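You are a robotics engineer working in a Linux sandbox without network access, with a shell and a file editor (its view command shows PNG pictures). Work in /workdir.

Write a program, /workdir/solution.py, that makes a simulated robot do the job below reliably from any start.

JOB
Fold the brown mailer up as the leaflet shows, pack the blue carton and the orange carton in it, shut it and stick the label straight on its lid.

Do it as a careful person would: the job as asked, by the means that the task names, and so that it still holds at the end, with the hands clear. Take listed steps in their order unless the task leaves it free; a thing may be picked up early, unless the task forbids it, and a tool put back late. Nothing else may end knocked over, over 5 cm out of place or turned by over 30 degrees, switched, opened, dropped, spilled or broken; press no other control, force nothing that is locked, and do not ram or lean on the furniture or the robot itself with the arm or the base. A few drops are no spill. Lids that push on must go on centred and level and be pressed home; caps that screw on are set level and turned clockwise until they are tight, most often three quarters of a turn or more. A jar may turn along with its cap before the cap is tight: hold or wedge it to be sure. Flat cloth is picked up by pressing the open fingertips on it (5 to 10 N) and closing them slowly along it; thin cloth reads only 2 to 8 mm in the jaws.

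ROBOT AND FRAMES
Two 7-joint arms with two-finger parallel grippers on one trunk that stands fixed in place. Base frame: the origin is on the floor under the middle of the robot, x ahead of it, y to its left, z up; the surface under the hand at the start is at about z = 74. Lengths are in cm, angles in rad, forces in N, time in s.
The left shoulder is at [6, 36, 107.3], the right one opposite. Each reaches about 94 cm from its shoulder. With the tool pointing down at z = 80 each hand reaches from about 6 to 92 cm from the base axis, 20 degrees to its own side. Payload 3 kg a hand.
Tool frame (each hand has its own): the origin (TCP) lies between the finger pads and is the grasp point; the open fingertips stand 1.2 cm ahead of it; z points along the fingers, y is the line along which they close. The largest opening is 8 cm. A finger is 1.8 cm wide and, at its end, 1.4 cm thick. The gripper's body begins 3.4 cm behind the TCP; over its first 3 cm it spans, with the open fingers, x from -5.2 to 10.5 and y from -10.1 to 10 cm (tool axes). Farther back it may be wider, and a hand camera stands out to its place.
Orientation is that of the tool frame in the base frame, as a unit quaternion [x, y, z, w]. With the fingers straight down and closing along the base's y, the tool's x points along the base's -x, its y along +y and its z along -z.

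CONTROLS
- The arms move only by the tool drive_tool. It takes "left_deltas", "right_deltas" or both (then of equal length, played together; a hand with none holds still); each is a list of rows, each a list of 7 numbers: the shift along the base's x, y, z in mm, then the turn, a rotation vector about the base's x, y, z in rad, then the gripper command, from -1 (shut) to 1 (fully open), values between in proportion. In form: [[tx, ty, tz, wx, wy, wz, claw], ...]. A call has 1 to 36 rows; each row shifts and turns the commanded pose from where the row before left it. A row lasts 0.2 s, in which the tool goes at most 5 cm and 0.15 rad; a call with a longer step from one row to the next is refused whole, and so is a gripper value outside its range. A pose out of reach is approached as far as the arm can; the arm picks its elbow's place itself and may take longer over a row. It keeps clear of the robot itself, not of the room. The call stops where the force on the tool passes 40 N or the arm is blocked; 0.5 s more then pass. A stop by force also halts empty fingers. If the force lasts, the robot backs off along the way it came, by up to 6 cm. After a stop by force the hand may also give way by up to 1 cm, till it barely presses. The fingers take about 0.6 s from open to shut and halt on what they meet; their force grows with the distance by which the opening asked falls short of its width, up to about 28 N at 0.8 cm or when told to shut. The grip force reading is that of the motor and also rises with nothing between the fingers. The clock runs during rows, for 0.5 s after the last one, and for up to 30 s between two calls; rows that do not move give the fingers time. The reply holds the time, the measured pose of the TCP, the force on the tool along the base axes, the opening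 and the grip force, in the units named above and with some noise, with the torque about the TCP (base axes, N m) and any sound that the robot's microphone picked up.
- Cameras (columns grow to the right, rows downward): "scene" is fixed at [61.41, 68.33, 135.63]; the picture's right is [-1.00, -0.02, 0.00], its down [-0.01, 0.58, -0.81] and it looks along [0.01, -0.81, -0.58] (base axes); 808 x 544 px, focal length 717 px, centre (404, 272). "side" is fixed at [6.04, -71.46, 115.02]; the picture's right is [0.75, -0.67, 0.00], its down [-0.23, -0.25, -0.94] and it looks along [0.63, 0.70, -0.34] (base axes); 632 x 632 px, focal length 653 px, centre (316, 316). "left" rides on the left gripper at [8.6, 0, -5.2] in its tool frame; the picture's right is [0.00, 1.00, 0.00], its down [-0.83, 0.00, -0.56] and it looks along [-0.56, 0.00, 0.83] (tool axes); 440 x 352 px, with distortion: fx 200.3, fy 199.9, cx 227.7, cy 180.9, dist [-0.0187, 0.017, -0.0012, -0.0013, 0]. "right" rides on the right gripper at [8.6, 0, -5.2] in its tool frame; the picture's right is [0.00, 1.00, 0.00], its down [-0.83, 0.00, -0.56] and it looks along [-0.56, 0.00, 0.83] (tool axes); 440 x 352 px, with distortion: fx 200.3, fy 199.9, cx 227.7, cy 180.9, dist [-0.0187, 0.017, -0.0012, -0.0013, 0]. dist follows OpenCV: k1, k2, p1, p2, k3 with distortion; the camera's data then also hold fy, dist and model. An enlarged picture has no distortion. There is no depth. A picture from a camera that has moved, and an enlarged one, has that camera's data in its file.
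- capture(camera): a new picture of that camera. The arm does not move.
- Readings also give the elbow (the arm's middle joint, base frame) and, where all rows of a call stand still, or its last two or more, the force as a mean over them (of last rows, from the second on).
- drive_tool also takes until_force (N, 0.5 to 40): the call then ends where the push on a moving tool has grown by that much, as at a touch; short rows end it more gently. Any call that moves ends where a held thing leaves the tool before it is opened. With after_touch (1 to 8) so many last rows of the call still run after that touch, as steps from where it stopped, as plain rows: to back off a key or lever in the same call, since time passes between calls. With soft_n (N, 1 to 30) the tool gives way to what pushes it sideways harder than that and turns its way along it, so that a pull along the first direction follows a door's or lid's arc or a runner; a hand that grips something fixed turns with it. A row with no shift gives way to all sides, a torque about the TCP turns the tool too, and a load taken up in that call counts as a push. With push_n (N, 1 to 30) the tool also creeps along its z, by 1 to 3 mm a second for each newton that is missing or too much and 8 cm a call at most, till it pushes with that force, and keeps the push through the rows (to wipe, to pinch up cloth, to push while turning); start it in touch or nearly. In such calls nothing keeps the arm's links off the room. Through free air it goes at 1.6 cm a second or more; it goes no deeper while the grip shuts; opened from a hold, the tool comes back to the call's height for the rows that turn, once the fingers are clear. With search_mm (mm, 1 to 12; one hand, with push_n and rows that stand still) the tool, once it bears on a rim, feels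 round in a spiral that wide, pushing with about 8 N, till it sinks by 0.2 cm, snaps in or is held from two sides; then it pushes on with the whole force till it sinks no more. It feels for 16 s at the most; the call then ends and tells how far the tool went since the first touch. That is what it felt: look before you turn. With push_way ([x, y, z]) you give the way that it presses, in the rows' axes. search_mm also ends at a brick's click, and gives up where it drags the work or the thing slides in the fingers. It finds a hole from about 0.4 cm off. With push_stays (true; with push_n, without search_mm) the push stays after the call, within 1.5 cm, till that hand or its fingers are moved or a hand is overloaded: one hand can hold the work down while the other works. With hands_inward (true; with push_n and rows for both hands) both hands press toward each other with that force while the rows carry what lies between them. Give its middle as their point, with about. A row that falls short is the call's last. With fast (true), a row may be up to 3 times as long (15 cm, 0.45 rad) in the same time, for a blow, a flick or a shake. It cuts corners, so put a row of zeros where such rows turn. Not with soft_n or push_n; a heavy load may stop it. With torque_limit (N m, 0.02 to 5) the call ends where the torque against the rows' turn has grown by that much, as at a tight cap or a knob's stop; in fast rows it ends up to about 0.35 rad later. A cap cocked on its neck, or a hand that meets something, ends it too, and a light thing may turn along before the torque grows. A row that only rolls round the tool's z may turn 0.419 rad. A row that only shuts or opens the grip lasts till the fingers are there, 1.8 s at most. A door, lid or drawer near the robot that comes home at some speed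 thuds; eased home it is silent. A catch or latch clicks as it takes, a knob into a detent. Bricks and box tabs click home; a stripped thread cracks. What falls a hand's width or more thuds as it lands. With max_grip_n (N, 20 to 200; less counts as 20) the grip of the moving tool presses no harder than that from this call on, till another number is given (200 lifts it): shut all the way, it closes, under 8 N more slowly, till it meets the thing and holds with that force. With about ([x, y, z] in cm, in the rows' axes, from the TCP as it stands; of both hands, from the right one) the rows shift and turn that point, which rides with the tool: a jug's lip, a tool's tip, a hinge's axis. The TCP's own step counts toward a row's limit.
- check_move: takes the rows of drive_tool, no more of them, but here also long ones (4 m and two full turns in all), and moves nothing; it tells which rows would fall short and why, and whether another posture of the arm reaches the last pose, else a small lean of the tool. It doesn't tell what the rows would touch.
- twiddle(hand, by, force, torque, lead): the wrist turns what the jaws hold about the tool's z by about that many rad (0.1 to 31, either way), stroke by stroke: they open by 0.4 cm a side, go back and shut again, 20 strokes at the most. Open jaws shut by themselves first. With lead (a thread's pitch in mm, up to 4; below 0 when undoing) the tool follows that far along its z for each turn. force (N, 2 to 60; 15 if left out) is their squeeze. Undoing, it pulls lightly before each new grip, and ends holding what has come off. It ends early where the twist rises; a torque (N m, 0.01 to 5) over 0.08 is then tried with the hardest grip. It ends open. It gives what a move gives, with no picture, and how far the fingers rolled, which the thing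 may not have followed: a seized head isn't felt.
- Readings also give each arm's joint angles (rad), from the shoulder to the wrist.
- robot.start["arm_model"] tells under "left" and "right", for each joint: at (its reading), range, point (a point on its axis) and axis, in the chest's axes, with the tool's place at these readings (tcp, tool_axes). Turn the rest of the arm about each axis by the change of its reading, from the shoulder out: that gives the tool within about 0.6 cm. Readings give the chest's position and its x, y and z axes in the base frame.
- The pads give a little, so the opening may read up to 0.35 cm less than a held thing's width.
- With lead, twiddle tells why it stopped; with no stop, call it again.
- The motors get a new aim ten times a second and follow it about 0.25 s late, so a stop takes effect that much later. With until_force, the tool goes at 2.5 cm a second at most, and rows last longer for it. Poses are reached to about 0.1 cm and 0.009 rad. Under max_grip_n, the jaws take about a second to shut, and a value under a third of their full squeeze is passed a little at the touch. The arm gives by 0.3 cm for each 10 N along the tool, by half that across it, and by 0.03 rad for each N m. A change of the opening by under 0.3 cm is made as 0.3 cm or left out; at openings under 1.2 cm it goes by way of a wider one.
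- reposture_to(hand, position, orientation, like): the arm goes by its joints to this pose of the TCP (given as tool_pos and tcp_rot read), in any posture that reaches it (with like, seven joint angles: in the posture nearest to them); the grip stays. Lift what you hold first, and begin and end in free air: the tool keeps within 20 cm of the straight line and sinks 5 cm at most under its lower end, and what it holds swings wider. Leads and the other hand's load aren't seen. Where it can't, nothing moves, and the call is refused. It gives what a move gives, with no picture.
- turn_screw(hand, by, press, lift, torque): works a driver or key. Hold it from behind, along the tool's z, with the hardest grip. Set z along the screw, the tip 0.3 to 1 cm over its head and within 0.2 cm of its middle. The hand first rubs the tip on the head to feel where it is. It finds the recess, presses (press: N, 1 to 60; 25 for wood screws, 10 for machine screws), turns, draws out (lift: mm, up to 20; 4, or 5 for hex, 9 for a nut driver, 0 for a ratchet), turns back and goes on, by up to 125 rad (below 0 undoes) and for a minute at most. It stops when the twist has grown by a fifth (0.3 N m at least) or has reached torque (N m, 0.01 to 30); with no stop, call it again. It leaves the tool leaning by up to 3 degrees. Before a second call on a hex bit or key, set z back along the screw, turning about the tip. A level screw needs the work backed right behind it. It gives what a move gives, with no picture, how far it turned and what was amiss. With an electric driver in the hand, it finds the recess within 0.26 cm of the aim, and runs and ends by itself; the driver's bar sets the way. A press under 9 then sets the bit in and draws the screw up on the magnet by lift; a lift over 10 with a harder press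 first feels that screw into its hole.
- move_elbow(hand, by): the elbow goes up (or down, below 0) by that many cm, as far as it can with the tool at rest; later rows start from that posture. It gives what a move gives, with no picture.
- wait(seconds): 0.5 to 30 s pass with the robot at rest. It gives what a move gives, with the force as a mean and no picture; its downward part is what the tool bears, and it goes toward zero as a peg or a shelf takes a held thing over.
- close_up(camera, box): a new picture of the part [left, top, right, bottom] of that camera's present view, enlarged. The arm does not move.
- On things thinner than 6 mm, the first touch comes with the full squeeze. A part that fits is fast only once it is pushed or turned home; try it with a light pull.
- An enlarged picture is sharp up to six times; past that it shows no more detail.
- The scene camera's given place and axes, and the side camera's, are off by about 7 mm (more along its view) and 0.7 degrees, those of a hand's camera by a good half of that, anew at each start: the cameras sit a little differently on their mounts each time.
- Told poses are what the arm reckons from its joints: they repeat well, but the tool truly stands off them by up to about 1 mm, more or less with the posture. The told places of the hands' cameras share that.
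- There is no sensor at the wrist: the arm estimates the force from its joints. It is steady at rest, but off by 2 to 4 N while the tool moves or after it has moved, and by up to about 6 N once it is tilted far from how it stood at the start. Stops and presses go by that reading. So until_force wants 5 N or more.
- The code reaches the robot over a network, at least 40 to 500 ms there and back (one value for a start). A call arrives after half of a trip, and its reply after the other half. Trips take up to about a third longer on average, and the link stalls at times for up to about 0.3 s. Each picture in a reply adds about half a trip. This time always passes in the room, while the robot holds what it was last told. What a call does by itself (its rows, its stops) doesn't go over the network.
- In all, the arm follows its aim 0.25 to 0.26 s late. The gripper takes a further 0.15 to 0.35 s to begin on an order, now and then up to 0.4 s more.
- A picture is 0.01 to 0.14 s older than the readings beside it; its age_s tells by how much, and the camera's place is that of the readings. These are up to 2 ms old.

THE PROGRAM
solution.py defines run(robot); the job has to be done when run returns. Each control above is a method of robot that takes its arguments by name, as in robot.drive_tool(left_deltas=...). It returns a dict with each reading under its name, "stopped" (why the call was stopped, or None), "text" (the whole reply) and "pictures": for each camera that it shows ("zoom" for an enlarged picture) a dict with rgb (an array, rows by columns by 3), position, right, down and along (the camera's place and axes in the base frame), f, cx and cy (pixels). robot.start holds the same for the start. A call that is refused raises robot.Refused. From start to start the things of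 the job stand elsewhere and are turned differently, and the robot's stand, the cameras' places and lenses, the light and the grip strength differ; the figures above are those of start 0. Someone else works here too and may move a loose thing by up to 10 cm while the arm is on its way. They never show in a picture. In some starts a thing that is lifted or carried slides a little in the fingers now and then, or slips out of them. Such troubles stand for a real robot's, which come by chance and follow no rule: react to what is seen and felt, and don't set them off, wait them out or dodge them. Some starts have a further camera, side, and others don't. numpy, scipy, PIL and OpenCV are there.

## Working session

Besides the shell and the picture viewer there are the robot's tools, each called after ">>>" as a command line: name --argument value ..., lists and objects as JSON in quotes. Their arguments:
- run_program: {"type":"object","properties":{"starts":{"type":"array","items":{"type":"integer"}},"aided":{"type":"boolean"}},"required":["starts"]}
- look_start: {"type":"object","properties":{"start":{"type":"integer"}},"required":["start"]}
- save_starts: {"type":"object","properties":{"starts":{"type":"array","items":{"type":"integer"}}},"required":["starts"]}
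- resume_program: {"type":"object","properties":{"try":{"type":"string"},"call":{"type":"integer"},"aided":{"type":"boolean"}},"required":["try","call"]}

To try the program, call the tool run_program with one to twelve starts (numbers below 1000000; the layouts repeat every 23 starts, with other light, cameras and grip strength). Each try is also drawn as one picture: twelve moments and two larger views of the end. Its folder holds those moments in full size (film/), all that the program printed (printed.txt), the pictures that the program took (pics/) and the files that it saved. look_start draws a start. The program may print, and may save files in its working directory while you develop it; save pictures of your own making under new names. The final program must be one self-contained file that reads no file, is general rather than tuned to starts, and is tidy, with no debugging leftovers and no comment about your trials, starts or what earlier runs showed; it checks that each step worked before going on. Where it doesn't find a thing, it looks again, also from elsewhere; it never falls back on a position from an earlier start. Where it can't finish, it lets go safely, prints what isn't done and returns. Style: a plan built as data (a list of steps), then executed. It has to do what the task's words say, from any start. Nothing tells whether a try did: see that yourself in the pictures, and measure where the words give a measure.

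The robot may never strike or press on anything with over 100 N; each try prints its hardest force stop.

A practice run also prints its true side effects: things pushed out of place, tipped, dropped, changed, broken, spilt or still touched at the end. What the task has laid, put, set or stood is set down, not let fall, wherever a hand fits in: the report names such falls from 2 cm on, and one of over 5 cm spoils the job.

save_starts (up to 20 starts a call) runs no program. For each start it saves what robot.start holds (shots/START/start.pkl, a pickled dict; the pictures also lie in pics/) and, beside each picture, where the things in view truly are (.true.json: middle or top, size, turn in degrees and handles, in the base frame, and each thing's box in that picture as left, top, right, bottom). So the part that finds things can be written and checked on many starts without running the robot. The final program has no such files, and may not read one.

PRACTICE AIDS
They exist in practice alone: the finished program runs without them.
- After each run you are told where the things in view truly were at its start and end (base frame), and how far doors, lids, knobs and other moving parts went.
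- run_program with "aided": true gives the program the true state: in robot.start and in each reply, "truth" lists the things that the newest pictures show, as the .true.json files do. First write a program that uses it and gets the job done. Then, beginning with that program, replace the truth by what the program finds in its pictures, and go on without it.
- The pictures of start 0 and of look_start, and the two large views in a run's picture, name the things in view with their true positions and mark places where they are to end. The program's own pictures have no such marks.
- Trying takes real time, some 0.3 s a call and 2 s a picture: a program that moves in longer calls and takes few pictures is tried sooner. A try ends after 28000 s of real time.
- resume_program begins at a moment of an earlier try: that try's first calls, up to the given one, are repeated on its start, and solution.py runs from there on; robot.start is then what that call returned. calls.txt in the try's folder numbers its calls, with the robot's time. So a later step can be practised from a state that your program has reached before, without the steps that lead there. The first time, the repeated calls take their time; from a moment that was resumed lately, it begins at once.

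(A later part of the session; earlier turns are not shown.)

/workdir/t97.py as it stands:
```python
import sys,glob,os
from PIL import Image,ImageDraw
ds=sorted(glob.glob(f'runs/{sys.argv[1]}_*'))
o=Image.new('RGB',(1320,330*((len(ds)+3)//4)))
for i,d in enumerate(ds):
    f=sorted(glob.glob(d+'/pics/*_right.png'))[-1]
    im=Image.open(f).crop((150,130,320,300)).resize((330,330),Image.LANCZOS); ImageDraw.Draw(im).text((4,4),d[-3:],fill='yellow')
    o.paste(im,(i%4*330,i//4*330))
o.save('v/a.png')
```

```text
truly, parts that move: brown mailer left front ear turns from 90 (shut) to 0 (open) degrees: -0 at the start, -48.1 to 145.2 on the way, 89.5 at the end; brown mailer front wall turns from 90 (shut) to 0 (open) degrees: 0 at the start, 0 to 152.1 on the way, 89.4 at the end; brown mailer tuck flap turns from 90 (shut) to 0 (open) degrees: -0 at the start, -0 to 113.3 on the way, 88 at the end; brown mailer left wall top turns from 90 (shut) to 0 (open) degrees: -0 at the start, -0.5 to 99 on the way, 90.2 at the end; brown mailer left outer wall turns from 90 (shut) to 0 (open) degrees: -0 at the start, -0.4 to 90.5 on the way, 89.5 at the end; brown mailer left inner wall turns from 90 (shut) to 0 (open) degrees: -0 at the start, -0 to 95 on the way, 89 at the end; brown mailer left lid wing turns from 90 (shut) to 0 (open) degrees: 0 at the start, 0 to 154.6 on the way, 88.8 at the end; brown mailer lid turns from 90 (shut) to 0 (open) degrees: -0 at the start, -20.2 to 91.5 on the way, 91.5 at the end
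Could not pack the orange carton this time: the carton is not in the fingers.
The mailer is folded, packed, shut and labelled.

start 482: the program ran to its end; ended at 838 s after 383 calls; force stops 0; side effects: none; picture: runs/116_start482/film.png
truly, at the start (base frame, cm): brown mailer middle [67.6, -6.8, 74.1], turned 44.0 degrees; blue carton middle [75.2, -34.5, 75.1], turned -40.0 degrees; brown mailer inside top [67.3, -6.5, 74.3], turned 44.0 degrees; orange carton middle [55.2, -30.7, 75.1], turned 101.0 degrees; label middle [77.2, 30.5, 81.5], turned -93.0 degrees; brown mailer right lid wing middle [63.3, 11.5, 74.1], turned to 0.0 degrees (shut 90.0, open 0.0); brown mailer left inner wall middle [55.1, -18.9, 74.1], turned to 0.0 degrees (shut 90.0, open 0.0); brown mailer tuck flap middle [51.3, 10.1, 74.1], turned to -0.0 degrees (shut 90.0, open 0.0); brown mailer left wall top middle [57.2, -16.9, 74.1], turned to 0.0 degrees (shut 90.0, open 0.0); brown mailer left front ear middle [65.4, -20.0, 74.1], turned to -0.0 degrees (shut 90.0, open 0.0); brown mailer lid middle [56.5, 4.7, 74.1], turned to -0.0 degrees (shut 90.0, open 0.0); brown mailer left outer wall middle [59.4, -14.8, 74.1], turned to -0.0 degrees (shut 90.0, open 0.0); brown mailer right back ear middle [69.9, 6.5, 74.1], turned to 0.0 degrees (shut 90.0, open 0.0); brown mailer back wall middle [62.0, -1.0, 74.1], turned to -0.0 degrees (shut 90.0, open 0.0); brown mailer left lid wing middle [49.5, -2.0, 74.1], turned to 0.0 degrees (shut 90.0, open 0.0); label feeder middle [81.8, 30.2, 77.7], turned -93.0 degrees
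truly, at the end (base frame, cm): brown mailer middle [57.5, 7.9, 74.1], turned -91.0 degrees; blue carton middle [57.8, 12.1, 75.4], turned -91.0 degrees; brown mailer inside top [57.9, 7.9, 74.3], turned -91.0 degrees; orange carton middle [57.7, 5.5, 75.4], turned 90.0 degrees; label middle [57.6, 4.9, 79.4], turned -92.0 degrees; brown mailer left wall top middle [57.6, 16.4, 79.4], turned to 90.8 degrees (shut 90.0, open 0.0); brown mailer right wall top middle [57.4, -0.6, 79.5], turned to 89.8 degrees (shut 90.0, open 0.0); brown mailer right back ear middle [60.4, -0.6, 76.6], turned to 89.5 degrees (shut 90.0, open 0.0); brown mailer left back ear middle [60.6, 16.4, 76.6], turned to 89.5 degrees (shut 90.0, open 0.0); brown mailer left outer wall middle [57.6, 16.8, 76.8], turned to 89.5 degrees (shut 90.0, open 0.0); brown mailer right outer wall middle [57.4, -0.9, 76.8], turned to 89.5 degrees (shut 90.0, open 0.0); brown mailer left lid wing middle [57.6, 15.7, 77.3], turned to 88.8 degrees (shut 90.0, open 0.0); brown mailer right lid wing middle [57.4, 0.2, 77.3], turned to 88.8 degrees (shut 90.0, open 0.0); brown mailer left inner wall middle [57.6, 16.1, 76.8], turned to 88.4 degrees (shut 90.0, open 0.0); brown mailer right inner wall middle [57.4, -0.2, 76.9], turned to 89.4 degrees (shut 90.0, open 0.0); brown mailer left front ear middle [54.5, 16.5, 76.7], turned to 89.5 degrees (shut 90.0, open 0.0)
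truly, parts that move: brown mailer right lid wing turns from 90 (shut) to 0 (open) degrees: 0 at the start, -10.9 to 151.5 on the way, 88.8 at the end; brown mailer left inner wall turns from 90 (shut) to 0 (open) degrees: 0 at the start, -0.7 to 98.5 on the way, 88.4 at the end; brown mailer tuck flap turns from 90 (shut) to 0 (open) degrees: -0 at the start, -0 to 109.5 on the way, 88 at the end; brown mailer left wall top turns from 90 (shut) to 0 (open) degrees: 0 at the start, -1.5 to 98.4 on the way, 90.8 at the end; brown mailer left front ear turns from 90 (shut) to 0 (open) degrees: -0 at the start, -43.8 to 146.5 on the way, 89.5 at the end; brown mailer lid turns from 90 (shut) to 0 (open) degrees: -0 at the start, -20.9 to 91.5 on the way, 91.5 at the end; brown mailer left outer wall turns from 90 (shut) to 0 (open) degrees: -0 at the start, -1.1 to 90.5 on the way, 89.5 at the end; brown mailer right back ear turns from 90 (shut) to 0 (open) degrees: 0 at the start, -43.6 to 151.8 on the way, 89.5 at the end
Could not pack the blue carton this time: the carton is not in the fingers.
The mailer is folded, packed, shut and labelled.
```

```bash
cd /workdir && cmp solution.py sol_116_final.py && echo same && python3 t97.py 116 && ls -la v/a.png && wc -l solution.py
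```

```text
same
-rw-r--r-- 1 agent agent 1197086 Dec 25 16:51 v/a.png
1836 solution.py
```

View /workdir/v/a.png

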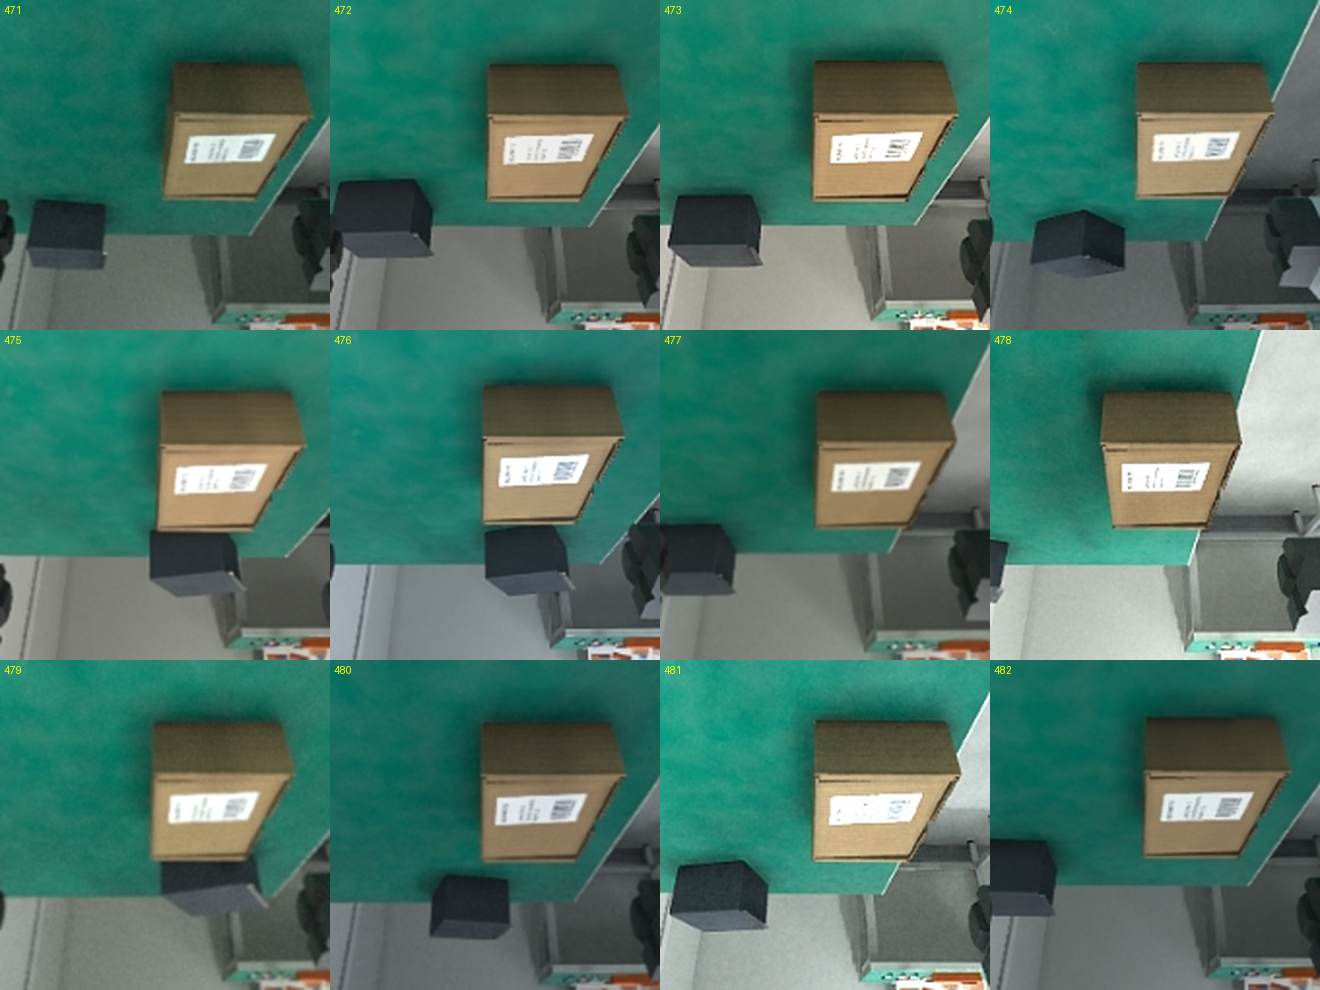

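```bash
cd /workdir && python3 -m py_compile solution.py && echo ok; grep -n -i -E "open\(|pickle|truth|imwrite|\.save|start [0-9]|trial|debug|earlier run" solution.py | head -20; sed -n 1,40p solution.py; tail -n 90 solution.py
```

```text
ok
333:    def error(trial, view):
334:        return np.array([trial.get((view.camera, i), 0.0) for i in range(6)])
337:        trials = [{**state, **dict(zip(names, values + nudge))}
339:        solids = [solids_of(trial) for trial in trials]
342:            edges = view.outline(solids[0], error(trials[0], view))
344:                at = np.array([edges.pixels(view.project(np.vstack(corners), error(trial, view)))
345:                               for trial, corners in zip(trials, solids)])
470:    def merit(trial):
471:        return score(trial) - sum(min(abs(trial[name] - expected[name]), 40) for name in loose)
"""Fold a mailer box, pack two cartons in it, shut it and stick a label on its lid.

Lengths are in cm, angles in degrees. Most hand poses are written in the frame of
the thing that is worked on. The mailer's frame has its origin on the table under
the middle of the floor panel, x to the right along the long side, y toward the
lid and z up. Poses are written for the right hand and mirrored for the left one.
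"""
import math
import re
from collections import namedtuple
from contextlib import suppress
from functools import partial
from itertools import cycle, product

import cv2
import numpy as np
from scipy import ndimage
from scipy.spatial.transform import Rotation

HANDS = ("left", "right")
SIGN = {"left": -1, "right": 1}
OTHER = {"left": "right", "right": "left"}
X, Y, Z = np.eye(3)


class Trouble(Exception):
    """A step did not come out as it should."""


# ---------------------------------------------------------------- frames and poses

def vec(*values):
    return np.array(values, float)


def cos_sin(angle):
    return math.cos(math.radians(angle)), math.sin(math.radians(angle))


def wrap(angle, period=360):
        self.move("left", [opened], speed=2, dwell=0.6)
        self.move("left", [opened.shifted(y=-4)], speed=2)
        self.move("left", [opened.shifted(0, -8, 5), HOME.opened(0)], speed=15)
        self.move("right", [hold.shifted(z=1.5), hold.shifted(6, 4, 6)], speed=10)

    def press_label(self):
        """Dab the label down all over."""
        spots = [dab(LABEL_X + x, y) for x, y in ((0, 0), (-1.3, -2.2), (1.3, -2.2), (1.3, 2.2), (-1.3, 2.2))]
        self.move("right", [spots[0].shifted(z=9)])
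        self.confirm("right")
        for spot in spots:
            self.move("right", [spot.shifted(z=0.8)], speed=10)
            self.arms.feel("right", Frame(**self.box).pose(spot.shifted(z=-0.5)))
            self.arms.ease_off("right", 1.2)
        self.pressed = True

# ---------------------------------------------------------------- the plan

Step = namedtuple("Step", "title action done place tries", defaults=(None, 3))


def make_plan(job):
    """The steps in their order: the action, the test that it has been achieved, and the mailer's place for it."""
    def folded(least, *panels):
        return partial(job.is_folded, least, *panels)

    def creased(least, *panels):
        return partial(job.is_creased, least, *panels)

    plan = [Step("find the things", job.survey, lambda: bool(job.places))]
    plan += [Step(f"move the {colour} carton aside", partial(job.park, colour), partial(job.out_of_the_way, colour),
                  tries=5) for colour in CARTON_SLOTS]
    plan += [
        Step("slide the mailer to the table's edge", job.slide, partial(job.is_at, "edge", 0.9, 2.5, 4.5), tries=12),
        Step("fold the front wall up", job.fold_front, creased(78, "front")),
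        Step("raise the back wall", job.raise_back, folded(28, "back")),
        Step("fold the back wall up", job.fold_back, creased(78, "back")),
        Step("draw the mailer to the bench", partial(job.carry, "bench"), partial(job.is_at, "bench", 1.2, 3, 5)),
    ]
    plan += [Step(f"fold the {side} ears in", partial(job.fold_ears, side),
                  creased(SQUARE_ENOUGH, f"{side} front ear", f"{side} back ear"), "bench") for side in HANDS[::-1]]
    plan += [Step(f"fold and lock the {side} side", partial(job.fold_side, side),
                  partial(job.side_is_locked, side), "bench") for side in HANDS]
    plan += [Step(f"pack the {colour} carton", partial(job.pack, colour), partial(job.is_packed, colour), "packing", 6)
             for colour in CARTON_SLOTS]
    plan += [Step(f"fold the {side} wing", partial(job.fold_wing, side), creased(SQUARE_ENOUGH, f"{side} wing"),
                  "bench") for side in HANDS]
    plan += [
        Step("draw the mailer to the middle", partial(job.carry, "closing"), partial(job.is_at, "closing", 1.2, 2, 4)),
        Step("kink the tuck flap", job.kink_tuck, folded(17, "tuck"), "closing"),
        Step("fold the tuck flap", job.fold_tuck, folded(38, "tuck"), "closing"),
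        Step("shut the lid", job.shut_lid, folded(76, "lid")),
        Step("press the lid home", job.press_lid, creased(82, "lid")),
        Step("lay the label on the lid", job.lay_label, job.label_is_on),
        Step("press the label on", job.press_label, lambda: job.pressed and job.label_is_on()),
    ]
    return plan


def carry_out(job, step):
    """Try a step until it is seen to be achieved."""
    for _ in range(step.tries):
        if step.done():
            return
        try:
            if step.place and not job.is_at(step.place):
                job.carry(step.place)
                job.look()
            step.action()
        except Trouble as trouble:
            print(f"Could not {step.title} this time: {trouble}.")
            job.let_go()
        if job.box:
            job.look()
    if not step.done():
        raise Trouble("every try has failed")


def run(robot):
    job = Job(robot)
    plan = make_plan(job)
    for number, step in enumerate(plan):
        try:
            carry_out(job, step)
        except Trouble as trouble:
            print(f"Stopped: {trouble}. Not done: {'; '.join(step.title for step in plan[number:])}.")
            with suppress(Trouble):
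                job.let_go()
            return
    print("The mailer is folded, packed, shut and labelled.")
```

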